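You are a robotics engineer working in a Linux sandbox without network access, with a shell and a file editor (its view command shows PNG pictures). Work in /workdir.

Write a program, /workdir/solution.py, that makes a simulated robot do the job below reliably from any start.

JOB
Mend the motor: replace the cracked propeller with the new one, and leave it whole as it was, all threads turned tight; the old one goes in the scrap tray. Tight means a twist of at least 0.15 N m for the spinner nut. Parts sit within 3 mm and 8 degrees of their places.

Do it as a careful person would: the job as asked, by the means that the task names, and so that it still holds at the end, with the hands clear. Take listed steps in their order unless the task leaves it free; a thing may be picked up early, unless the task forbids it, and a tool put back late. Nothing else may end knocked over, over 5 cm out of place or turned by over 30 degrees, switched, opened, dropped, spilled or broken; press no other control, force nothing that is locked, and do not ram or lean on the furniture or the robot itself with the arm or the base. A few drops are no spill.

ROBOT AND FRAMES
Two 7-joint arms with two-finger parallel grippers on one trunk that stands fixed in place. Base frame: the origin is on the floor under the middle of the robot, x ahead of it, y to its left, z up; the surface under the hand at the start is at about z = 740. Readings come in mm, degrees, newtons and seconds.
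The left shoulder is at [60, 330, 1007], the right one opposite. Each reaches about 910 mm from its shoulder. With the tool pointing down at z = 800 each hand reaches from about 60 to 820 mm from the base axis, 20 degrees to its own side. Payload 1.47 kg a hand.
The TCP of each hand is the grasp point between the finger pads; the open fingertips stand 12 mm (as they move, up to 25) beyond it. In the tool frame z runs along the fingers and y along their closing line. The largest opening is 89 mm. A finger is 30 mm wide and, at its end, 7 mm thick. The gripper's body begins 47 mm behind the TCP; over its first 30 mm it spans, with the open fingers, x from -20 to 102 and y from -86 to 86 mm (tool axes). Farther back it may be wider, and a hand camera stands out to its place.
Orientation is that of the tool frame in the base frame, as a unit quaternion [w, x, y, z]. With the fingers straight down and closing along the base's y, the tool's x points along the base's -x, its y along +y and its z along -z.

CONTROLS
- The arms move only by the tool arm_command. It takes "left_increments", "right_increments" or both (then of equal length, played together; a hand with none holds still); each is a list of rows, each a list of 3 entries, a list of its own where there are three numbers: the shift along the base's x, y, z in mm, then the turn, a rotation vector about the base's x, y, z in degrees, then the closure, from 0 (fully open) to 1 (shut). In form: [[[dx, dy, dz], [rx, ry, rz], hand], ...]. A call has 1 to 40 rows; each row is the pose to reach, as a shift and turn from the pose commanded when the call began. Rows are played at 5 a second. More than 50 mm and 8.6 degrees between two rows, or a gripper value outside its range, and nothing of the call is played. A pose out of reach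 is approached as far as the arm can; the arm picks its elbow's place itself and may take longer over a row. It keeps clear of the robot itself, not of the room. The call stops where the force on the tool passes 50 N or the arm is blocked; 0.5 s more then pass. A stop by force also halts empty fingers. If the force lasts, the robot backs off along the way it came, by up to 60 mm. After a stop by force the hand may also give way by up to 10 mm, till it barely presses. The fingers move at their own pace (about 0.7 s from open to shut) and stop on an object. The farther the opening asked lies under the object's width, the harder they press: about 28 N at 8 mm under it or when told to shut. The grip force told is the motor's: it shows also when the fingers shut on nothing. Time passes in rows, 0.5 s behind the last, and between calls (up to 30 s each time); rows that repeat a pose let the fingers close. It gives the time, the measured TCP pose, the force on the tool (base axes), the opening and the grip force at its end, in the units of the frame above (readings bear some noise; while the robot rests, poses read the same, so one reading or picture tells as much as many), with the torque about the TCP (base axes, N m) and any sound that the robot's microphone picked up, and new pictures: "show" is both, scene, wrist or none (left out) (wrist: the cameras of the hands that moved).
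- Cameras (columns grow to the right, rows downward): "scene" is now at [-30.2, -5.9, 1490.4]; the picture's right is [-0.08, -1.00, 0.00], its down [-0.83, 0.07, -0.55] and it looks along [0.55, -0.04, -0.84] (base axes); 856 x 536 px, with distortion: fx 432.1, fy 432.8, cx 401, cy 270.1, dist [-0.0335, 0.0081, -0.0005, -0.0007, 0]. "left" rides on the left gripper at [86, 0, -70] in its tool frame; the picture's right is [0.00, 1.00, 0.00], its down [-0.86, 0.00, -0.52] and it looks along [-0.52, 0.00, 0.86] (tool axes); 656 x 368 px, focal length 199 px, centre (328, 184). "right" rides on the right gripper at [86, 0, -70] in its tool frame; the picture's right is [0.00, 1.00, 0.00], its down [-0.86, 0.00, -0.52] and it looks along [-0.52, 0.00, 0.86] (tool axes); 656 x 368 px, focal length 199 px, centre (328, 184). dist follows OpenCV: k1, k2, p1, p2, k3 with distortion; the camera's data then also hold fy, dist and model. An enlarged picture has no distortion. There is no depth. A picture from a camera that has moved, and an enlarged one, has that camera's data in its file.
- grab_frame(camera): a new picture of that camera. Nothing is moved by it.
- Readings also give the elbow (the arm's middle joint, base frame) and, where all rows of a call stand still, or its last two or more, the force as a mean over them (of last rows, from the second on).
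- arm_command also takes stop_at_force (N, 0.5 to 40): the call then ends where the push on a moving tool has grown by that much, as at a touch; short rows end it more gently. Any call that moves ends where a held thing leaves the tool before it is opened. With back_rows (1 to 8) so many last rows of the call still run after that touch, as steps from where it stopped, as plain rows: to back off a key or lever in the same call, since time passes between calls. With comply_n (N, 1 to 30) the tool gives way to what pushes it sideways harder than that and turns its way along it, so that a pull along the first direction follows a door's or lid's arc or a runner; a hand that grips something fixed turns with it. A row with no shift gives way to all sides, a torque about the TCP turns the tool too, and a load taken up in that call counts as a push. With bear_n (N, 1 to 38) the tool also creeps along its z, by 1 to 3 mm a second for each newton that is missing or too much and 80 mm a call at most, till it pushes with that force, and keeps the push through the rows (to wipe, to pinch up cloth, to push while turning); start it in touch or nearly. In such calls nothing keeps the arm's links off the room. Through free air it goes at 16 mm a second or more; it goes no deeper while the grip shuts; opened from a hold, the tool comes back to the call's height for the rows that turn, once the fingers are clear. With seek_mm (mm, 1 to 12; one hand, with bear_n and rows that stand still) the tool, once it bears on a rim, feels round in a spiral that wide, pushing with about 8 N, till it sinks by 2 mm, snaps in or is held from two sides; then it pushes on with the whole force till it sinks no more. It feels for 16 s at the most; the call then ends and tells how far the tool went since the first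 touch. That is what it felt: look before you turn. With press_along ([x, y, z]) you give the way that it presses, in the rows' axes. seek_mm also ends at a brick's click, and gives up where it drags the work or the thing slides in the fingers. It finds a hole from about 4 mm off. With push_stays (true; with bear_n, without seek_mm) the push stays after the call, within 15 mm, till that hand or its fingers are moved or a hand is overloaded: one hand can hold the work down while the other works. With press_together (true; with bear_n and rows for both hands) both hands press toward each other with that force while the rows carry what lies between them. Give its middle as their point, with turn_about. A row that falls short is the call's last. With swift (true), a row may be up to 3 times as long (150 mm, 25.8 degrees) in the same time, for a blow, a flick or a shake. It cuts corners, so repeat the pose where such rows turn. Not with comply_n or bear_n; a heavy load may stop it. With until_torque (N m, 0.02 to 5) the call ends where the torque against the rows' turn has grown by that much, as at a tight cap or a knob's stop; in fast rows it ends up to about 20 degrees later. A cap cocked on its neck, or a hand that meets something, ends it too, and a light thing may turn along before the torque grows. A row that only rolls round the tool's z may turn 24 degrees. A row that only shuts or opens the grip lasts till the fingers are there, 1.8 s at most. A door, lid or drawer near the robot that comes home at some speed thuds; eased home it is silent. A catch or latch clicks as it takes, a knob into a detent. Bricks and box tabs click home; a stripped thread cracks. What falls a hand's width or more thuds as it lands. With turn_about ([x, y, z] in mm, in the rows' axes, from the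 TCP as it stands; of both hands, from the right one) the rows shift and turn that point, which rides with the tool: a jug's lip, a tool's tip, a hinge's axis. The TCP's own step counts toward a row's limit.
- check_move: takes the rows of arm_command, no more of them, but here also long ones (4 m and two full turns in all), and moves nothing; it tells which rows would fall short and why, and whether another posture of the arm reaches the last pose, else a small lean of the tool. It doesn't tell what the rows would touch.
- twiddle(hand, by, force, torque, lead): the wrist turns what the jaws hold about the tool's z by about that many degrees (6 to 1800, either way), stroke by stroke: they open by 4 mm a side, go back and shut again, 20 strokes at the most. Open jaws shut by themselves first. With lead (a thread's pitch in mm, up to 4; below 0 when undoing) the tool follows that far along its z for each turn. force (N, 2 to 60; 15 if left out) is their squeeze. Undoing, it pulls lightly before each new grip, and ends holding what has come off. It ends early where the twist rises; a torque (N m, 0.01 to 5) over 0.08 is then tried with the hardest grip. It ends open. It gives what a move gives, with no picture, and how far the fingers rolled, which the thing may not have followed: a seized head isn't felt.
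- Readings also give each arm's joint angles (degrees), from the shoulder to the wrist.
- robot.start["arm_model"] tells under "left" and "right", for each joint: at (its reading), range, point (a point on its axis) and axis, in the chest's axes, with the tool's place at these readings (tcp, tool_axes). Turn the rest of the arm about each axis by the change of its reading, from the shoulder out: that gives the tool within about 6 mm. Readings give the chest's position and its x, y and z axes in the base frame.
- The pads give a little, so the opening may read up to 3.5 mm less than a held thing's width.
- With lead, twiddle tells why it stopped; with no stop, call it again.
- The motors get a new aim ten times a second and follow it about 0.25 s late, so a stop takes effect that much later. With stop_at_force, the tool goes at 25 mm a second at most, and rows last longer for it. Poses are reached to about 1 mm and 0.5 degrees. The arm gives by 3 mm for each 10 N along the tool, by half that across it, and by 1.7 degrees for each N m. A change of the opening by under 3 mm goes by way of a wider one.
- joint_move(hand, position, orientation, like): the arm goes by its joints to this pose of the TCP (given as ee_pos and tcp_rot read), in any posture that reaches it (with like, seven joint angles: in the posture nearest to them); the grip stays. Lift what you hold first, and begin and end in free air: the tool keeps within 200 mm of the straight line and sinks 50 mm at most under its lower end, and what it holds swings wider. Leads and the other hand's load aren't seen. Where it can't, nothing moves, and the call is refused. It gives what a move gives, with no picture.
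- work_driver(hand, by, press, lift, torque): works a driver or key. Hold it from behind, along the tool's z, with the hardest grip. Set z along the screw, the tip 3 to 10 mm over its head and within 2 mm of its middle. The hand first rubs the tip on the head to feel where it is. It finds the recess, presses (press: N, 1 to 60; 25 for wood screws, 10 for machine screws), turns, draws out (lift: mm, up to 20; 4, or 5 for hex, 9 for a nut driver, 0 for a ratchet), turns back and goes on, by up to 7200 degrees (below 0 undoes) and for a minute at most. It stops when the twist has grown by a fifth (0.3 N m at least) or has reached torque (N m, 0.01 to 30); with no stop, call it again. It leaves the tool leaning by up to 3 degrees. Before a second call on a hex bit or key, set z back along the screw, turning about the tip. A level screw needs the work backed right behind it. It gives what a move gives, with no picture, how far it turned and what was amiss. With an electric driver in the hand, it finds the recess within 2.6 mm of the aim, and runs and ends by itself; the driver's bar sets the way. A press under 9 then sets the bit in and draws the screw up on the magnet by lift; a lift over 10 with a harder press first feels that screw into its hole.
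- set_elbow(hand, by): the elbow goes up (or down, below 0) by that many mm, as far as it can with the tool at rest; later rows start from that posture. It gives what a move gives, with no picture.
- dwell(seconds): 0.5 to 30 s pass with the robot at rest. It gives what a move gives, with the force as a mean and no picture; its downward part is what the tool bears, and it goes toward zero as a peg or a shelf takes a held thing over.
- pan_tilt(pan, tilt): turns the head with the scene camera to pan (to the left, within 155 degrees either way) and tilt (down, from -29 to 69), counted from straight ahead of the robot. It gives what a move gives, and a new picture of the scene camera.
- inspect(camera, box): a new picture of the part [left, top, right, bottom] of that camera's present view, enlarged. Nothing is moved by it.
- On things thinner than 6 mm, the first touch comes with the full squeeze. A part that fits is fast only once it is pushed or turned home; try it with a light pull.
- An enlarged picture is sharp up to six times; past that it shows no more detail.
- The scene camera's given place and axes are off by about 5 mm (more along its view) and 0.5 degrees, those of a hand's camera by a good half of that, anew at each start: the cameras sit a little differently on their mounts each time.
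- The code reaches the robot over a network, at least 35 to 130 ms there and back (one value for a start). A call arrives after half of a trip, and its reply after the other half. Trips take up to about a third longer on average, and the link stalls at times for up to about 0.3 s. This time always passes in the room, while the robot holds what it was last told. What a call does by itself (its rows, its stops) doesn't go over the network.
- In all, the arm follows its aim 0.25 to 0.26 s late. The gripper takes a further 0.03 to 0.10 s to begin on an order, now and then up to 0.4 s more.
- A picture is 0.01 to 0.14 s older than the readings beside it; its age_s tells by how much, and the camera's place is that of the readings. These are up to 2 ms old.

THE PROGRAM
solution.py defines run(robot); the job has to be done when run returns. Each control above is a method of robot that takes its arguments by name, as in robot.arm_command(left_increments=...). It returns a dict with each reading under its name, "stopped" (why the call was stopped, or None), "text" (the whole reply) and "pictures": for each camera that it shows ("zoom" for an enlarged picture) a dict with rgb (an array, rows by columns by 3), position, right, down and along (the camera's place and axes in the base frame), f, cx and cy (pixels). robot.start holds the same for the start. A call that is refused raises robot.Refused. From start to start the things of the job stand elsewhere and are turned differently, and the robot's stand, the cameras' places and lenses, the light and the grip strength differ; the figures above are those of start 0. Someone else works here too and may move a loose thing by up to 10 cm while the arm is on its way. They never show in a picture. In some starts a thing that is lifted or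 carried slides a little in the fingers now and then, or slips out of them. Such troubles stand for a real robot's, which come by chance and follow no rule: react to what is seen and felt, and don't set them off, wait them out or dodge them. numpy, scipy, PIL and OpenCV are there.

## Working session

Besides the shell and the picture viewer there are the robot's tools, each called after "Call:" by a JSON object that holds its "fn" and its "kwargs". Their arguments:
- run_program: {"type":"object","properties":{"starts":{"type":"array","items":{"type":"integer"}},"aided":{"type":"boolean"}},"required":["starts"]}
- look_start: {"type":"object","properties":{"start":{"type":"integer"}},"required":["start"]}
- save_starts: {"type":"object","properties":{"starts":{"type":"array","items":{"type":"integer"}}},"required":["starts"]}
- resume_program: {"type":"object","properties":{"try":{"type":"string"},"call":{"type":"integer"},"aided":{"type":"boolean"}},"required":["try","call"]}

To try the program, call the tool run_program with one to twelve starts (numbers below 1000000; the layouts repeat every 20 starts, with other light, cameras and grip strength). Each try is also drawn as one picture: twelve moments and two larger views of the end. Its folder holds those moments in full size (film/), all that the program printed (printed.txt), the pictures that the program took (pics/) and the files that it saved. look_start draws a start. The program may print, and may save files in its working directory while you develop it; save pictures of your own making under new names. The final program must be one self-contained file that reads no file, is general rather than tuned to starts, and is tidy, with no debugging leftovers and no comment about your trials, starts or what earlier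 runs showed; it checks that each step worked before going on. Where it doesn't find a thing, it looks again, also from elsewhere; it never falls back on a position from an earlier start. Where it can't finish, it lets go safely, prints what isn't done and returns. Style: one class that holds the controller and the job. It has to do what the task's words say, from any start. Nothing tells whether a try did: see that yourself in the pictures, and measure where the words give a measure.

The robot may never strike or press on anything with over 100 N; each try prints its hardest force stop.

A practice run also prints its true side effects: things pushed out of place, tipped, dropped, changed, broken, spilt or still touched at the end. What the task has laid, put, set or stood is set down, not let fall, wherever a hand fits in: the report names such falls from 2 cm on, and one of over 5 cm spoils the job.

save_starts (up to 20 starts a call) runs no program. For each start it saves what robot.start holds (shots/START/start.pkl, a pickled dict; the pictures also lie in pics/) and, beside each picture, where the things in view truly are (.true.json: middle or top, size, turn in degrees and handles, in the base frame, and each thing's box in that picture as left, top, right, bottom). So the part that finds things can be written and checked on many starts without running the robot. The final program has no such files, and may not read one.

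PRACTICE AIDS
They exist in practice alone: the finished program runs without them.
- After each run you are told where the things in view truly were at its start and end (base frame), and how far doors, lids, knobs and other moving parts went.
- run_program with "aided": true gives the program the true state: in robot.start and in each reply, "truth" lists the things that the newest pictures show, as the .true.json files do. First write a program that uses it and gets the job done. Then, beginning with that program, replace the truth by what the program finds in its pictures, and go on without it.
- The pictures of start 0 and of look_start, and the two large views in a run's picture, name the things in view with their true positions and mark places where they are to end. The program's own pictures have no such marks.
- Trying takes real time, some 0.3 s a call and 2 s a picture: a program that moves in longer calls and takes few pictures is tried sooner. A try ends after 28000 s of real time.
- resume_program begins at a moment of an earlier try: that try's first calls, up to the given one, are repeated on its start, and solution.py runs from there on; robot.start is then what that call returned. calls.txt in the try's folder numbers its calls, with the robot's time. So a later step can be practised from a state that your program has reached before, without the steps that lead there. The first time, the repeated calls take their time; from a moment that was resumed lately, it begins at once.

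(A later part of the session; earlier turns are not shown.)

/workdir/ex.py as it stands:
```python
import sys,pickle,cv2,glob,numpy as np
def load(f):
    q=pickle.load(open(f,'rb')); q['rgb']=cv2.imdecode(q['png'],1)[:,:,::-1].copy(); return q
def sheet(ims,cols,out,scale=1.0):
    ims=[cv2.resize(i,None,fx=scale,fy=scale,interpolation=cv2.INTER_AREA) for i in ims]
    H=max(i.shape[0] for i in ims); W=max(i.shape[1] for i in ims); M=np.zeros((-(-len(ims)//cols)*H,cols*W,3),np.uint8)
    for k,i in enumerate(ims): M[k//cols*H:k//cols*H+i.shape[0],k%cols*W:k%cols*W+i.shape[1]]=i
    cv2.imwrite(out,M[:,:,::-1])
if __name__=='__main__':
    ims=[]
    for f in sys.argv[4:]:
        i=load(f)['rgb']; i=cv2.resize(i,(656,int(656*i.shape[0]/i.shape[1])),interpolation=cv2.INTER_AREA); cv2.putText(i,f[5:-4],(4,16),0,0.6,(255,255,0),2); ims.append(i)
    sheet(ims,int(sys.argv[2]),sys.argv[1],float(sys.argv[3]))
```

```bash
cd /workdir; python3 - <<'EOF'
import glob,pickle
for r in sorted(glob.glob('runs/013*'))+['runs/012_start13']:
    out=[];prev=None;on=False
    for f in sorted(glob.glob(r+'/d*.pkl')):
        if 'new4' in f: on=True
        if not on: continue
        t=pickle.load(open(f,'rb'))['truth'].get('new propeller')
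        if t and (t['yaw'],t['centre'][2],t['tilt'])!=prev:
            prev=(t['yaw'],t['centre'][2],t['tilt']); out.append((f.split('/')[-1][5:-4],prev))
    print(r[5:],out)
EOF
grep -n "approach\|HELD new0" runs/013_start9/log.txt | head -3 | cut -c1-80; python3 - <<'EOF'
import glob,pickle
for r,n in(('runs/013_start9','new propeller'),('runs/013_start8','spinner nut')):
    prev=None
    for f in sorted(glob.glob('/workdir/'+r+'/d*.pkl')):
        q=pickle.load(open(f,'rb')); t=q['truth'].get(n)
        if t and t['centre']!=prev and t['centre'][2]<760: print(f[-22:],t['centre'],q['tcp']); 
        if t: prev=t['centre']
EOF
```

```text
013_start0 [('new4_hand', (90.0, 800.0, 0))]
013_start1 [('new4_hand', (90.0, 800.0, 0))]
013_start2 [('new4_hand', (90.0, 804.0, 1)), ('new_on', (80.0, 800.0, 0))]
013_start3 [('new4_hand', (-90.0, 814.0, 0)), ('new5_hand', (-90.0, 800.0, 1)), ('new_on', (-91.0, 800.0, 0))]
013_start5 [('new4_hand', (91.0, 800.0, 0))]
013_start6 [('new4_hand', (90.0, 800.0, 0))]
013_start7 [('new4_hand', (-90.0, 800.0, 0))]
013_start8 [('new4_hand', (90.0, 800.0, 0)), ('new_on', (91.0, 800.0, 0))]
013_start9 [('new4_hand', (89.0, 811.0, 9)), ('new5_hand', (89.0, 801.0, 4)), ('new_on', (89.0, 800.0, 0))]
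012_start13 [('new4_hand', (-96.0, 800.0, 0))]
83:approach r 274.0 [418.0, -148.9, 772.7] [-40.9  -0.1   0. ] F [-0.1, -0.3, 0.
86:HELD new0 new propeller [61.7 -3.3 21.7] dyaw -2.1 tilt 23 open 7.5 25.4 [371
101:approach r 296.9 [397.6, -406.1, 781.0] [-1.28e+02 -1.00e-01 -2.00e-01] F [-
_start9/d001_scene.pkl [418.0, -149.0, 746.0] [ 330.  -579.6 1110.1]
art9/d025_new_near.pkl [371.0, -110.0, 746.0] [ 418.  -148.6  806.4]
rt9/d026_new0_hand.pkl [371.0, -111.0, 750.0] [ 419.8 -148.9  771.7]
3_start9/d027_lost.pkl [371.0, -110.0, 750.0] [ 420.2 -148.5  772. ]
art9/d031_new_full.pkl [397.0, -408.0, 754.0] [ 395.  -396.4  884. ]
rt8/d012_nut_table.pkl [375.0, 29.0, 755.0] [374.3  32.3 867.8]
art8/d036_nut_near.pkl [312.0, 88.0, 755.0] [376.   28.6 821. ]
rt8/d043_nut5_hand.pkl [312.0, 88.0, 756.0] [311.7  87.8 767. ]
```

```bash
cd /workdir; python3 ex.py tmp/a.png 3 0.8 runs/013_start0/d00[2-7]_cal.pkl runs/013_start8/d00[2-7]_cal.pkl
```

```text
(no output)
```

View /workdir/tmp/a.png

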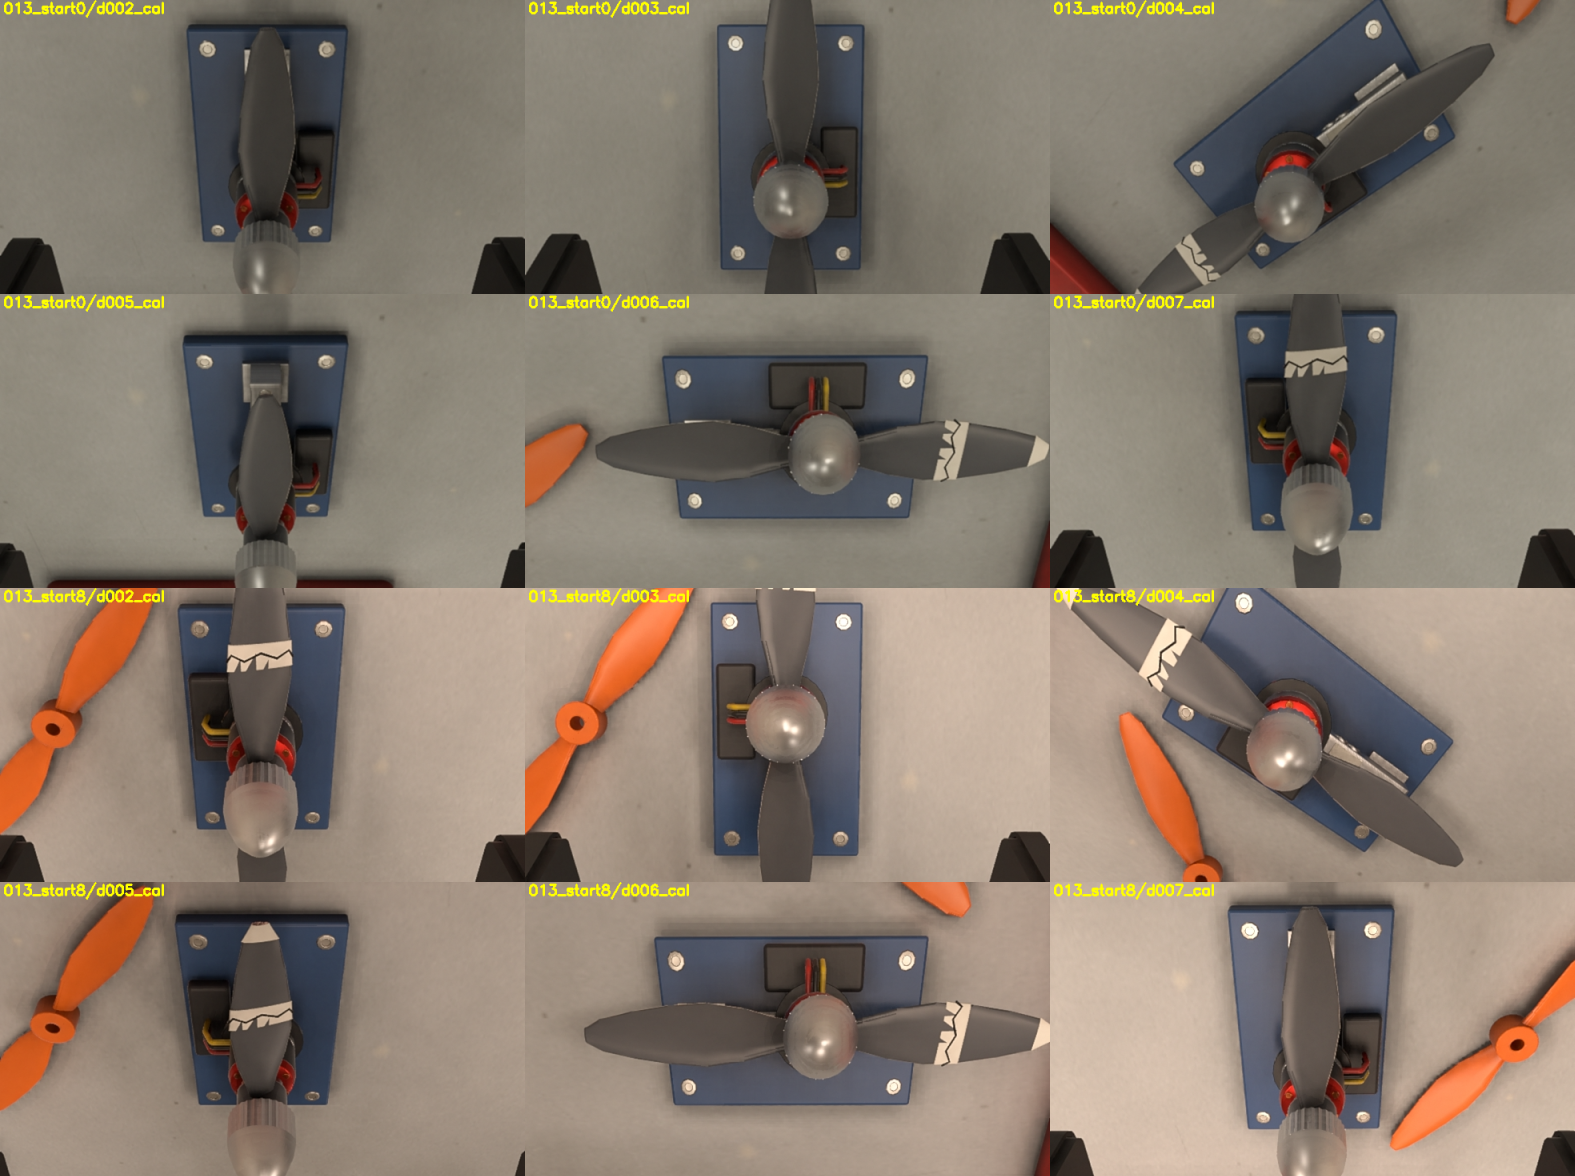

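```bash
cd /workdir; cat > cal0.py <<'EOF'
import glob,numpy as np,cv2
from ex import load,sheet
from scipy.spatial.transform import Rotation as Rot
from scipy.optimize import least_squares
from scipy import ndimage as ndi
def proj(p,X,c=np.zeros(6)):
    R=p['R']; pos=p['position']+R@c[:3]
    Q=Rot.from_rotvec(R@np.radians(c[3:])).as_matrix()
    d=(np.asarray(X,float)-pos)@Q
    z=d@p['along']
    return np.stack([p['cx']+p['f']*(d@p['right'])/z,p['cy']+p['f']*(d@p['down'])/z],-1)
def screws(p,C):
    s=0.25; n=400
    gx,gy=np.meshgrid(C[0]+(np.arange(2*n)-n)*s,C[1]+(np.arange(2*n)-n)*s,indexing='ij')
    X=np.stack([gx,gy,np.full_like(gx,749)],-1); uv=proj(p,X).astype('f4')
    im=p['rgb'].astype('f4'); im=im/np.median(im.reshape(-1,3),0)
    o=cv2.remap(im,uv[...,0]-.5,uv[...,1]-.5,cv2.INTER_LINEAR)
    blue=(o[...,2]-o[...,0])/(o.sum(-1)+.05)>0.14
    lab,k=ndi.label(~blue); out=[]
    for i,sl in enumerate(ndi.find_objects(lab)):
        m=lab[sl]==i+1; a=m.sum()*s*s
        if 20<a<70 and max(m.shape)*s<10:
            out.append((X[sl][m].mean(0),a))
    return out
for r in sorted(glob.glob('runs/013*')):
    P=[load(f) for f in sorted(glob.glob(r+'/d*_cal.pkl'))]
    A=np.array(P[0]['truth']['spinner nut']['centre'])*[1,1,0]
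    obs=[]; areas=[]
    for p in P:
        for X,a in screws(p,A):
            obs.append((p,int(X[0]>A[0])*2+int(X[1]>A[1]),proj(p,X))); areas.append(a)
    S0=np.array([[-27,-42,749],[-27,62,749],[27,-42,749],[27,62,749]])+A
    def res(v):
        S=v[6:].reshape(4,3)
        return np.concatenate([proj(p,S[k],v[:6])-u for p,k,u in obs]+[v[:3]/10,v[3:6]/1.])
    f=least_squares(res,np.r_[np.zeros(6),S0.ravel()])
    S=f.x[6:].reshape(4,3)-A
    nom=P[0]['R'].T@(P[0]['position']-P[0]['tcp'])
    print(r[5:],len(obs),'a%.0f'%np.mean(areas),'rms %.2f'%np.sqrt(np.mean(f.fun[:-6]**2)),f.x[:6].round(2),'mount',(nom+f.x[:3]).round(1),'c',S.mean(0).round(2),'dx %.2f dy %.2f'%((S[2:,0].mean()-S[:2,0].mean()),S[1::2,1].mean()-S[::2,1].mean()))
EOF
python3 cal0.py
```

```text
013_start0 9 a61 rms 0.11 [ 1.45 -2.23 -4.36 -0.27 -0.06 -0.08] mount [ 87.   -2.  -74.3] c [1.0000e-02 9.1800e+00 7.4825e+02] dx 52.24 dy 102.62
013_start1 18 a61 rms 0.10 [-3.18 -0.11  3.06  0.08  0.12 -0.12] mount [ 83.7   0.2 -67.4] c [4.0000e-02 1.0670e+01 7.4839e+02] dx 52.01 dy 102.03
013_start2 14 a54 rms 0.10 [ 0.36 -1.63  0.95 -0.26 -0.22 -0.35] mount [ 85.9  -1.5 -69.8] c [-3.9000e-01  1.0550e+01  7.4865e+02] dx 52.05 dy 102.17
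013_start3 15 a57 rms 0.19 [-2.83  2.9  -1.49  0.43  0.09  0.34] mount [ 83.6   2.  -72. ] c [  0.81  10.29 748.43] dx 51.98 dy 101.65
013_start5 7 a60 rms 0.02 [-4.35 -0.89 -0.06  0.01 -0.15  0.01] mount [ 81.7  -0.  -69.7] c [  58.23 -359.89 1196.4 ] dx -62.64 dy -638.30
013_start6 12 a59 rms 0.06 [-2.24 -1.48  2.13  0.14 -0.02  0.02] mount [ 84.7  -1.3 -68.6] c [-3.2000e-01  9.2600e+00  7.4858e+02] dx 52.03 dy 101.94
013_start7 17 a62 rms 0.24 [-0.68 -0.77  3.96 -0.13  0.   -0.12] mount [ 85.3   0.2 -66.1] c [5.9000e-01 9.3800e+00 7.4877e+02] dx 52.13 dy 102.03
013_start8 13 a58 rms 0.08 [-0.92  0.16  4.84 -0.06 -0.3  -0.15] mount [ 84.8  -0.6 -65.8] c [6.9000e-01 9.7700e+00 7.4846e+02] dx 51.85 dy 101.28
013_start9 15 a66 rms 0.19 [-2.36 -1.76  1.97 -0.07 -0.    0.03] mount [ 83.9  -0.6 -67.9] c [  0.75  10.16 748.98] dx 51.98 dy 102.07
```

```bash
cd /workdir && ls && cat dev_base.py && cat exp10.py
```

```text
__pycache__
cal0.py
dev_base.py
ex.py
exp1.py
exp10.py
exp2.py
exp3.py
exp4.py
exp5.py
exp6.py
exp7.py
exp8.py
exp9.py
kin.py
last.sh
mont.py
pics
runs
shots
slides.py
solution.py
start0
summ.sh
tmp
import numpy as np, cv2, pickle
from scipy.spatial.transform import Rotation as Rot

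DOWN = np.array([[-1.,0,0],[0,1,0],[0,0,-1]])
LOG=open('log.txt','w')
def log(*a): print(*a,file=LOG,flush=True)
def qR(q): return Rot.from_quat([q[1],q[2],q[3],q[0]]).as_matrix()
def down(yaw, pitch=0):
    return Rot.from_euler('z',yaw,degrees=True).as_matrix() @ Rot.from_euler('y',pitch,degrees=True).as_matrix() @ DOWN
def clo(w): return float(np.clip(1-w/89.3,0,1))
class B:
    def __init__(s, robot, grip=None):
        s.r=robot; s.last=dict(robot.start); s.n=0
        s.grip={h:(1. if robot.start[h+'_gripper_force']>5 else clo(robot.start[h+'_opening'])) for h in ('left','right')}
        s.truth={}
        s.note(robot.start)
        s.cmd={}
        for h in ('left','right'): s.sync(h)
    def sync(s,h): s.cmd[h]=(s.pos(h),s.rot(h))
    def note(s,rep):
        s.last.update(rep)
        for o in rep.get('truth') or []: s.truth[o['name']]=o
        return rep
    def tr(s,*names):
        s.grab('scene')
        for n in names:
            o=s.truth.get(n); log('   TRUTH',n,o and (o['centre'],o['yaw'],o['tilt']))
    def pos(s,h): return np.array(s.last[h+'_ee_pos'],float)
    def rot(s,h): return qR(s.last[h+'_tcp_rot'])
    def say(s,tag,h,rep):
        R=s.rot(h); e=Rot.from_matrix(R@DOWN.T).as_euler('ZYX',degrees=True)
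        log(tag,h[0],rep.get('t'),rep.get(h+'_ee_pos'),e.round(1),'F',rep.get(h+'_wrist_force'),'T',rep.get(h+'_torque'),'o',rep.get(h+'_opening'),rep.get(h+'_gripper_force'),'j7',rep.get(h+'_joint angles',[0]*7)[6], 'STOP' if rep.get('stopped') else '')
        ex=[l for l in rep['text'].split('\n') if l and not l.startswith(('left_','right_','t:','chest','head pan','truth')) and 'joints allow' not in l]
        if ex: log('    ',[e[:500] for e in ex])
    def call(s,name,h,**kw):
        rep=s.note(getattr(s.r,name)(**kw)); s.say(name,h,rep)
        if name!='dwell': s.sync(h)
        return rep
    def heading(s,h,R=None):
        R=s.rot(h) if R is None else R
        sg=1 if h=='left' else -1
        M=R@DOWN.T; y=np.degrees(np.arctan2(M[1,0]-M[0,1],M[0,0]+M[1,1]))
        p=s.pos(h); az=-sg*np.degrees(np.arctan2(p[1]-330*sg,p[0]-60))
        g=sg*(s.last[h+'_joint angles'][6]-az+180)
        y+=360*round((g-y)/360)
        tilt=Rot.from_matrix(Rot.from_euler('z',-y,degrees=True).as_matrix()@M).as_rotvec(degrees=True)
        return y,tilt
    def move(s,h,p=None,yaw=None,pitch=0,g=None,step=40,ang=8,hold=0,tag='move',**kw):
        p0,R0=s.cmd[h]
        y0,t0=s.heading(h,R0)
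        p=p0 if p is None else np.array(p,float)
        y1,t1=(y0,t0) if yaw is None else (yaw,np.array([0,pitch,0.]))
        if g is not None: s.grip[h]=g
        n=int(max(1,np.ceil(np.linalg.norm(p-p0)/step),np.ceil(np.hypot(y1-y0,np.linalg.norm(t1-t0))/ang)))
        poses=[(p0+(p-p0)*u,Rot.from_euler('z',y0+(y1-y0)*u,degrees=True).as_matrix()@Rot.from_rotvec(t0+(t1-t0)*u,degrees=True).as_matrix()@DOWN) for u in np.arange(1,n+1)/n]
        poses+=[poses[-1]]*hold
        per=40 if abs(y1-y0)<150 else 20
        for k in range(0,len(poses),per):
            pa,Ra=s.cmd[h]
            rows=[[(q-pa).tolist(),Rot.from_matrix(R@Ra.T).as_rotvec(degrees=True).tolist(),float(s.grip[h])] for q,R in poses[k:k+per]]
            rep=s.note(s.r.arm_command(**{h+'_increments':rows},**kw))
            s.say(tag,h,rep)
            q,R=poses[k:k+per][-1]
            if rep['stopped'] or 'bear_n' in kw or 'out of reach' in rep['text']:
                s.sync(h); break
            s.cmd[h]=(q,R)
        else:
            if hold:
                w=Rot.from_matrix(s.rot(h)@R.T).as_rotvec()
                s.cmd[h]=(q+0.6*(s.pos(h)-q),Rot.from_rotvec(0.4*w).as_matrix()@R)
        return rep
    def posture(s,h,p,yaw):
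        sg=1 if h=='left' else -1
        az=-sg*np.degrees(np.arctan2(p[1]-330*sg,p[0]-60))
        q=Rot.from_matrix(down(yaw)).as_quat()
        rep=s.call('joint_move',h,hand=h,position=[float(x) for x in p],orientation=[q[3],q[0],q[1],q[2]],like=[az,-10,0,110,0,85,sg*yaw+az-180])
        log('joints',rep[h+'_joint angles'],rep[h+'_elbow'])
    def _descend(s,h,p,R,drops=(20,10,4,0),**kw):
        p=np.array(p,float); off=np.zeros(3)
        for dz in drops:
            s.move(h,p+[0,0,dz]+off,R,tag='  desc',**kw)
            off=off+(p+[0,0,dz]-s.pos(h))
    def save(s,name,pic):
        pickle.dump(pic,open(name+'.pkl','wb'))
        cv2.imwrite(name+'.png',pic['rgb'][:,:,::-1])
    def grab(s,c,name=None):
        rep=s.note(s.r.grab_frame(camera=c)); p=rep['pictures'][c]
        if c!='scene': p['tcp']=s.pos(c); p['R']=s.rot(c)
        if name: s.save(name,p)
        return p
    def zoom(s,c,box,name=None):
        rep=s.note(s.r.inspect(camera=c,box=[int(b) for b in box])); p=rep['pictures']['zoom']
        if c!='scene': p['tcp']=s.pos(c); p['R']=s.rot(c)
        if name: s.save(name,p)
        return p
    def zat(s,c,X,half,name=None):
        if c=='scene': p=s.r.start['pictures']['scene'] if 'scene' in s.r.start.get('pictures',{}) else s.grab('scene'); asp=536/856
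        else:
            R=s.rot(c); asp=368/656
            p=dict(position=s.pos(c)+R@[86,0,-70],right=R@[0,1,0],down=R@[-.856,0,-.5165],along=R@[-.5165,0,.856],f=199,cx=328,cy=184)
        u=proj(p,X); w=max(half*p['f']/((np.asarray(X)-p['position'])@p['along']),20)
        W,H=(856,536) if c=='scene' else (656,368)
        return s.zoom(c,[max(0,u[0]-w),max(0,u[1]-w*asp),min(W,u[0]+w),min(H,u[1]+w*asp)],name)
def proj(p,X):
    d=np.asarray(X,float)-p['position']
    z=d@p['along']
    return np.stack([p['cx']+p['f']*(d@p['right'])/z,p['cy']+p.get('fy',p['f'])*(d@p['down'])/z],-1)
def run(robot):
    b=B(robot)
    T=b.truth
    A=np.array(T['spinner nut']['centre'][:2]+[0.])
    pts=[np.array(T[n]['centre'][:2]) for n in('spinner nut','new propeller','scrap tray')]
    h=min(('left','right'),key=lambda h:max(np.linalg.norm(p-[60,330 if h=='left' else -330]) for p in pts))
    s=1 if h=='left' else -1; o='right' if h=='left' else 'left'
    Y=90*s
    cnt=[0]
    def keep(name,p):
        cnt[0]+=1
        q=dict(p); q['png']=cv2.imencode('.png',q.pop('rgb')[:,:,::-1])[1]
        q['truth']={o['name']:o for o in b.last.get('truth') or []}; q['hand']=h; q['tcp']=b.pos(h); q['R']=b.rot(h); q['opening']=b.last[h+'_opening']
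        pickle.dump(q,open('d%03d_%s.pkl'%(cnt[0],name),'wb'))
    def yaw(): return Rot.from_matrix(b.rot(h)@DOWN.T).as_euler('ZYX',degrees=True)[0]
    cur=[0.]
    def go(p,y,step=30,**kw): return b.move(h,p,y,step=step,hold=kw.pop('hold',2),**kw)
    def held(n,tag,pic=True):
        keep(tag+'_hand',b.zat(h,b.pos(h)+b.rot(h)@[0,0,15],45 if n!='spinner nut' else 40))
        t=b.truth[n]; d=b.rot(h).T@(np.array(t['centre'])-b.pos(h))
        log('HELD',tag,n,d.round(1),'dyaw',round((t['yaw']-yaw()+90)%180-90,1),'tilt',t['tilt'],'open',b.last[h+'_opening'],b.last[h+'_gripper_force'], t['centre'])
        if b.last[h+'_opening']<(22 if n=='spinner nut' else 17) or np.linalg.norm(d)>45:
            log('LOST',n); b.call('dwell',h,seconds=2); keep('lost',b.grab(h)); b.move(h,b.pos(h)+[0,0,100]); keep('lost',b.grab(h)); keep('lost_scene',b.grab('scene')); log('LOST at',b.truth[n]); raise StopIteration
        return np.array(t['centre'])-b.pos(h)
    def fine(P,y,n=4):
        P=np.array(P,float); go(P,y,step=12)
        for k in range(n):
            e=b.pos(h)-P
            if np.linalg.norm(e[:2])<0.6 and abs(e[2])<0.7: break
            b.move(h,P,y,hold=1,tag='  fine')
    def unwrap(y): return y+360*round((150*s-y)/360)
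    try:
        for k,sg in((o,-s),(h,s)):
            b.move(k,b.pos(k)*[1,1,0]+[0,0,1110]); b.posture(k,[330,sg*580,1110],sg*130)
        keep('scene',b.grab('scene'))
        go(A+[0,0,980],Y)
        C=A+[0,12,748]
        for dy,pitch,d,off in [(0,0,255,0),(0,25,240,0),(-55,0,260,20),(0,-15,290,0),(90,0,260,28),(180,0,255,0)]:
            R=down(Y+s*dy)@Rot.from_euler('y',pitch,degrees=True).as_matrix(); a=np.radians(31.1-off)
            cam=C-d*(R@[-np.sin(a),0,np.cos(a)]); P=cam-R@[86,0,-70]
            log('view',P.round(), 'tip',(P+R@[0,0,12]).round())
            P[2]=max(P[2],875)
            b.move(h,P,Y+s*dy,pitch,hold=3); cur[0]=Y+s*dy
            keep('cal',b.zat(h,C,125))
        go(A+[0,0,900],Y,g=1)
        fine(A+[0,0,872],Y)
        b.move(h,b.cmd[h][0]-[0,0,20],step=1,stop_at_force=3,tag='TOUCH top')
        go(A+[0,0,880],Y)
        y0=170 if s<0 else 20
        y0=-200 if s<0 else 30
        go(A+[0,0,880],y0,g=clo(42))
        fine(A+[0,0,833.5],y0)
        for k in range(6):
            rep=b.call('twiddle',h,hand=h,by=-900,lead=-1.0,force=25,torque=0.5)
            cur[0]=unwrap(yaw())
            if b.last[h+'_gripper_force']>5: break
            b.grip[h]=clo(38); fine(A+[0,0,b.pos(h)[2]],y0)
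        b.grip[h]=1
        N='spinner nut'; log('joints',b.last[h+'_joint angles'])
        def clear(p):
            d=[]
            for n,t in T.items():
                if 'centre' not in t or n=='spinner nut': continue
                a=np.radians(t['yaw']); u=np.array([np.cos(a),np.sin(a)]); q=p-t['centre'][:2]
                sz=t['size'][:2]
                d.append(np.linalg.norm(np.maximum([abs(q@u)-sz[0]/2,abs(q@[-u[1],u[0]])-sz[1]/2],0)))
            return min(d)
        def near(y): return y+180*round((Y+s*10-y)/180)
        def over(N,z,yf,g,tag):
            for k in range(3):
                t=dict(T[N]); y=yf(t)
                go(b.pos(h)*[1,1,0]+[0,0,max(b.pos(h)[2],885)],b.heading(h)[0],hold=0)
                go(t['centre'][:2]+[885],y,g=g); keep(tag,b.grab(h))
                if np.linalg.norm(np.subtract(T[N]['centre'],t['centre']))<3: break
                log('MOVED',N,t['centre'],T[N]['centre'])
            if min(t['tilt'],abs(180-t['tilt']))>12: log('LOST tilted',t); raise KeyError
            return t,y
        def park_nut(k):
            N='spinner nut'
            if k:
                t,y=over(N,885,lambda t:Y,clo(45),'nut_full')
                if t['centre'][2]<770: return
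                fine(t['centre'][:2]+[t['centre'][2]+12],y); b.move(h,g=1,hold=4)
            held(N,'nut0')
            b.move(h,b.cmd[h][0]*[1,1,0]+[0,0,860],step=5,hold=1); held(N,'nut1')
            b.grab('scene')
            c=[A[:2]+[dx,dy] for dx in(-120,-90,-60,0) for dy in range(-100,260,20) if A[0]+dx>=310]
            S=max(c,key=lambda p:min(clear(p),75)-0.05*np.linalg.norm(p-A[:2]))
            go([*S,860],Y,step=15); held(N,'nut2')
            go([*S,780],Y,step=15); held(N,'nut3')
            b.move(h,[*S,755],step=1.5,stop_at_force=3,tag='TOUCH table')
            b.move(h,g=clo(45),hold=4)
            go([*S,870],Y); keep('nut_table',b.zat(h,[*S,755],70))
        def scrap(k):
            N='cracked propeller'
            t,y=over(N,885,lambda t:near(t['yaw']),clo(34),'old_look'); keep('old_on',b.zat(h,t['centre'],150))
            fine(t['centre'][:2]+[t['centre'][2]+21],y); b.move(h,g=1,hold=4); held(N,'old0')
            b.move(h,b.cmd[h][0]*[1,1,0]+[0,0,853],step=6,hold=1); held(N,'old1'); keep('old_full',b.grab(h))
            t=T['scrap tray']; ty=near(t['yaw']+90)
            go(t['centre'][:2]+[853],ty,step=20); held(N,'old2'); keep('tray',b.grab(h))
            t2=T['scrap tray']
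            if np.linalg.norm(np.subtract(t2['centre'],t['centre']))>3: log('MOVED tray',t['centre'],t2['centre'])
            t=t2; ty=near(t['yaw']+90)
            go(t['centre'][:2]+[853],ty,step=20)
            go(t['centre'][:2]+[785],ty,step=20); held(N,'old3')
            b.move(h,b.cmd[h][0]-[0,0,25],step=1.5,stop_at_force=3,tag='TOUCH tray')
            b.move(h,g=clo(34),hold=4)
            go(t['centre'][:2]+[880],ty); keep('tray_done',b.grab(h))
        def fit(k):
            N='new propeller'
            go(b.pos(h)*[1,1,0]+[0,0,1000],b.heading(h)[0]); go([330,s*500,1080],s*120); keep('scene',b.grab('scene'))
            go(T[N]['centre'][:2]+[980],near(T[N]['yaw']))
            t,py=over(N,885,lambda t:near(t['yaw']),clo(30),'new_full')
            keep('new_zoom',b.zat(h,t['centre'],170))
            go(t['centre'][:2]+[t['centre'][2]+60],py); keep('new_near',b.zat(h,t['centre'],40))
            b.move(h,t['centre'][:2]+[t['centre'][2]+26],step=4,stop_at_force=6,tag='approach')
            fine(t['centre'][:2]+[t['centre'][2]+20.7],py); b.move(h,g=1,hold=4); held(N,'new0')
            go(t['centre'][:2]+[855],py,step=15); held(N,'new1')
            go(A+[0,0,855],Y,step=20); d=held(N,'new2')
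            fine(A+[-d[0],-d[1],845],Y); d=held(N,'new3'); keep('new_held_full',b.grab(h)); keep('new_held_mid',b.zat(h,b.pos(h)+b.rot(h)@[30,0,20],150)); keep('new_held_scene',b.zat('scene',A+[0,0,810],130))
            fine(A+[-d[0],-d[1],841],Y)
            b.move(h,b.cmd[h][0]-[0,0,26],step=1.5,stop_at_force=4,tag='INSERT'); held(N,'new4')
            if b.pos(h)[2]>826:
                b.move(h,hold=3,bear_n=8,seek_mm=4,tag='SEEK'); held(N,'new5')
            b.move(h,g=clo(34),hold=4)
            go(A+[0,0,880],Y); keep('new_on',b.zat(h,A+[0,0,800],150))
        def screw(k):
            N='spinner nut'
            y1=-40 if s<0 else 200
            t,_=over(N,885,lambda t:y1,clo(45),'nut_full')
            go(t['centre'][:2]+[t['centre'][2]+65],y1); keep('nut_near',b.zat(h,t['centre'],60))
            fine(t['centre'][:2]+[t['centre'][2]+12],y1); b.move(h,g=1,hold=4); held(N,'nut5')
            go(t['centre'][:2]+[858],y1,step=15); held(N,'nut6')
            go(A+[0,0,858],y1,step=15); d=held(N,'nut7')
            fine(A+[-d[0],-d[1],850],y1); d=held(N,'nut8'); keep('nut_held_scene',b.zat('scene',A+[0,0,820],60))
            b.move(h,b.cmd[h][0]-[0,0,18],step=1,stop_at_force=4,tag='NUT ON'); held(N,'nut9')
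            if T[N]['centre'][2]>829.5:
                b.move(h,hold=3,bear_n=8,seek_mm=4,tag='SEEK'); held(N,'nut10')
            for k in range(5):
                rep=b.call('twiddle',h,hand=h,by=1080,lead=1.0,force=20,torque=0.22)
                b.grip[h]=clo(38)
                if rep['stopped']: break
                fine(A+[0,0,b.pos(h)[2]],y1)
        for f in(park_nut,scrap,fit,screw):
            for k in range(3):
                try: f(k); break
                except StopIteration: pass
        go(A+[0,0,890],b.heading(h)[0]); go(A+[0,0,890],Y,g=1); fine(A+[0,0,872],Y)
        b.move(h,b.cmd[h][0]-[0,0,20],step=1,stop_at_force=3,tag='TOUCH top')
        go(A+[0,0,900],Y,g=0); keep('end',b.zat(h,A+[0,0,800],150))
        go(A+[0,0,1000],Y); go([330,s*500,1080],s*120); keep('end_scene',b.zat('scene',A+[0,0,800],130))
        log('END',[(T[n]['centre'],T[n]['yaw'],T[n]['tilt']) for n in('spinner nut','new propeller','cracked propeller')])
    except KeyError: pass
```

```bash
cd /workdir && cat ex.py cal0.py slides.py summ.sh last.sh; ls runs; ls runs/013_start0 | head -80
```

```text
import sys,pickle,cv2,glob,numpy as np
def load(f):
    q=pickle.load(open(f,'rb')); q['rgb']=cv2.imdecode(q['png'],1)[:,:,::-1].copy(); return q
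def sheet(ims,cols,out,scale=1.0):
    ims=[cv2.resize(i,None,fx=scale,fy=scale,interpolation=cv2.INTER_AREA) for i in ims]
    H=max(i.shape[0] for i in ims); W=max(i.shape[1] for i in ims); M=np.zeros((-(-len(ims)//cols)*H,cols*W,3),np.uint8)
    for k,i in enumerate(ims): M[k//cols*H:k//cols*H+i.shape[0],k%cols*W:k%cols*W+i.shape[1]]=i
    cv2.imwrite(out,M[:,:,::-1])
if __name__=='__main__':
    ims=[]
    for f in sys.argv[4:]:
        i=load(f)['rgb']; i=cv2.resize(i,(656,int(656*i.shape[0]/i.shape[1])),interpolation=cv2.INTER_AREA); cv2.putText(i,f[5:-4],(4,16),0,0.6,(255,255,0),2); ims.append(i)
    sheet(ims,int(sys.argv[2]),sys.argv[1],float(sys.argv[3]))
import glob,numpy as np,cv2
from ex import load,sheet
from scipy.spatial.transform import Rotation as Rot
from scipy.optimize import least_squares
from scipy import ndimage as ndi
def proj(p,X,c=np.zeros(6)):
    R=p['R']; pos=p['position']+R@c[:3]
    Q=Rot.from_rotvec(R@np.radians(c[3:])).as_matrix()
    d=(np.asarray(X,float)-pos)@Q
    z=d@p['along']
    return np.stack([p['cx']+p['f']*(d@p['right'])/z,p['cy']+p['f']*(d@p['down'])/z],-1)
def screws(p,C):
    s=0.25; n=400
    gx,gy=np.meshgrid(C[0]+(np.arange(2*n)-n)*s,C[1]+(np.arange(2*n)-n)*s,indexing='ij')
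    X=np.stack([gx,gy,np.full_like(gx,749)],-1); uv=proj(p,X).astype('f4')
    im=p['rgb'].astype('f4'); im=im/np.median(im.reshape(-1,3),0)
    o=cv2.remap(im,uv[...,0]-.5,uv[...,1]-.5,cv2.INTER_LINEAR)
    blue=(o[...,2]-o[...,0])/(o.sum(-1)+.05)>0.14
    lab,k=ndi.label(~blue); out=[]
    for i,sl in enumerate(ndi.find_objects(lab)):
        m=lab[sl]==i+1; a=m.sum()*s*s
        if 20<a<70 and max(m.shape)*s<10:
            out.append((X[sl][m].mean(0),a))
    return out
for r in sorted(glob.glob('runs/013*')):
    P=[load(f) for f in sorted(glob.glob(r+'/d*_cal.pkl'))]
    A=np.array(P[0]['truth']['spinner nut']['centre'])*[1,1,0]
    obs=[]; areas=[]
    for p in P:
        for X,a in screws(p,A):
            obs.append((p,int(X[0]>A[0])*2+int(X[1]>A[1]),proj(p,X))); areas.append(a)
    S0=np.array([[-27,-42,749],[-27,62,749],[27,-42,749],[27,62,749]])+A
    def res(v):
        S=v[6:].reshape(4,3)
        return np.concatenate([proj(p,S[k],v[:6])-u for p,k,u in obs]+[v[:3]/10,v[3:6]/1.])
    f=least_squares(res,np.r_[np.zeros(6),S0.ravel()])
    S=f.x[6:].reshape(4,3)-A
    nom=P[0]['R'].T@(P[0]['position']-P[0]['tcp'])
    print(r[5:],len(obs),'a%.0f'%np.mean(areas),'rms %.2f'%np.sqrt(np.mean(f.fun[:-6]**2)),f.x[:6].round(2),'mount',(nom+f.x[:3]).round(1),'c',S.mean(0).round(2),'dx %.2f dy %.2f'%((S[2:,0].mean()-S[:2,0].mean()),S[1::2,1].mean()-S[::2,1].mean()))
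import sys,re,glob,os,numpy as np
for r in sorted(sorted(glob.glob('/workdir/runs/*'),key=os.path.getmtime)[-int(sys.argv[1]):]):
    print(r[14:]); prev=None; lines=open(r+'/log.txt').read().split('\n')
    for i,l in enumerate(lines):
        m=re.match(r'HELD (\w+) (.*) \[(.*)\] dyaw (\S+) tilt (\S+) open (\S+)',l)
        if m:
            v=np.array(m[3].split(),float); cur=(m[2],v,float(m[4]),float(m[5]))
            if prev and prev[0]==m[2] and m[1] not in('nut0','nut5','old0','new0') and (np.linalg.norm(v-prev[1])>1.7 or abs(cur[2]-prev[2])>2 or abs(cur[3]-prev[3])>1): print('  slide',m[1],(v-prev[1]).round(1),'yaw',round(cur[2]-prev[2]),'tilt',prev[3],cur[3])
            prev=cur
        elif l.startswith('LOST at'): print('  ',re.sub(r"'size.*?\], |, 'foot.*",'',l))
        elif re.match('MOVED|END|SEEK|LOST tilt',l) or 'out of reach' in l: print('  ',l[:150])
        elif 'rolled' in l and 'stopped' in l: print('  ',l.strip()[17:90])
#!/bin/bash
for r in $(ls -dt /workdir/runs/* | head -$1 | sort); do echo $r; grep -E "${2:-HELD|LOST|MOVED|TOUCH|INSERT|SEEK|NUT ON|rolled|END|^joints|out of reach}" $r/log.txt | sed 's/ F .* o / o /; s/spinner nut//; s/cracked propeller//; s/new propeller//' | cut -c1-170; done
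#!/bin/bash
cat $(ls -d /workdir/runs/* | tail -1)/log.txt
002_start4
003_start4
004_start4
005_start4
006_start4
007_start4
008_start4
009_start4
010_start4
011_start13
011_start7
012_start13
012_start7
013_start0
013_start1
013_start2
013_start3
013_start5
013_start6
013_start7
013_start8
013_start9
calls.txt
d001_scene.pkl
d002_cal.pkl
d003_cal.pkl
d004_cal.pkl
d005_cal.pkl
d006_cal.pkl
d007_cal.pkl
d008_nut0_hand.pkl
d009_nut1_hand.pkl
d010_nut2_hand.pkl
d011_nut3_hand.pkl
d012_nut_table.pkl
d013_old_look.pkl
d014_old_on.pkl
d015_old0_hand.pkl
d016_old1_hand.pkl
d017_old_full.pkl
d018_old2_hand.pkl
d019_tray.pkl
d020_old3_hand.pkl
d021_tray_done.pkl
d022_scene.pkl
d023_new_full.pkl
d024_new_zoom.pkl
d025_new_near.pkl
d026_new0_hand.pkl
d027_new1_hand.pkl
d028_new2_hand.pkl
d029_new3_hand.pkl
d030_new_held_full.pkl
d031_new_held_mid.pkl
d032_new_held_scene.pkl
d033_new4_hand.pkl
d034_new_on.pkl
d035_nut_full.pkl
d036_nut_near.pkl
d037_nut5_hand.pkl
d038_nut6_hand.pkl
d039_nut7_hand.pkl
d040_nut8_hand.pkl
d041_nut_held_scene.pkl
d042_nut9_hand.pkl
d043_end.pkl
d044_end_scene.pkl
film
film.png
log.txt
pics
printed.txt
solution.py
```

```bash
cd /workdir && python3 ex.py tmp/a.png 3 0.9 runs/013_start0/d00[1-7]*.pkl runs/013_start0/d012* runs/013_start0/d013* runs/013_start0/d019* runs/013_start0/d021* runs/013_start0/d022* && python3 ex.py tmp/b.png 3 0.9 runs/013_start0/d02[3-9]*.pkl runs/013_start0/d03[0-7]* 
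```

```text
(no output)
```

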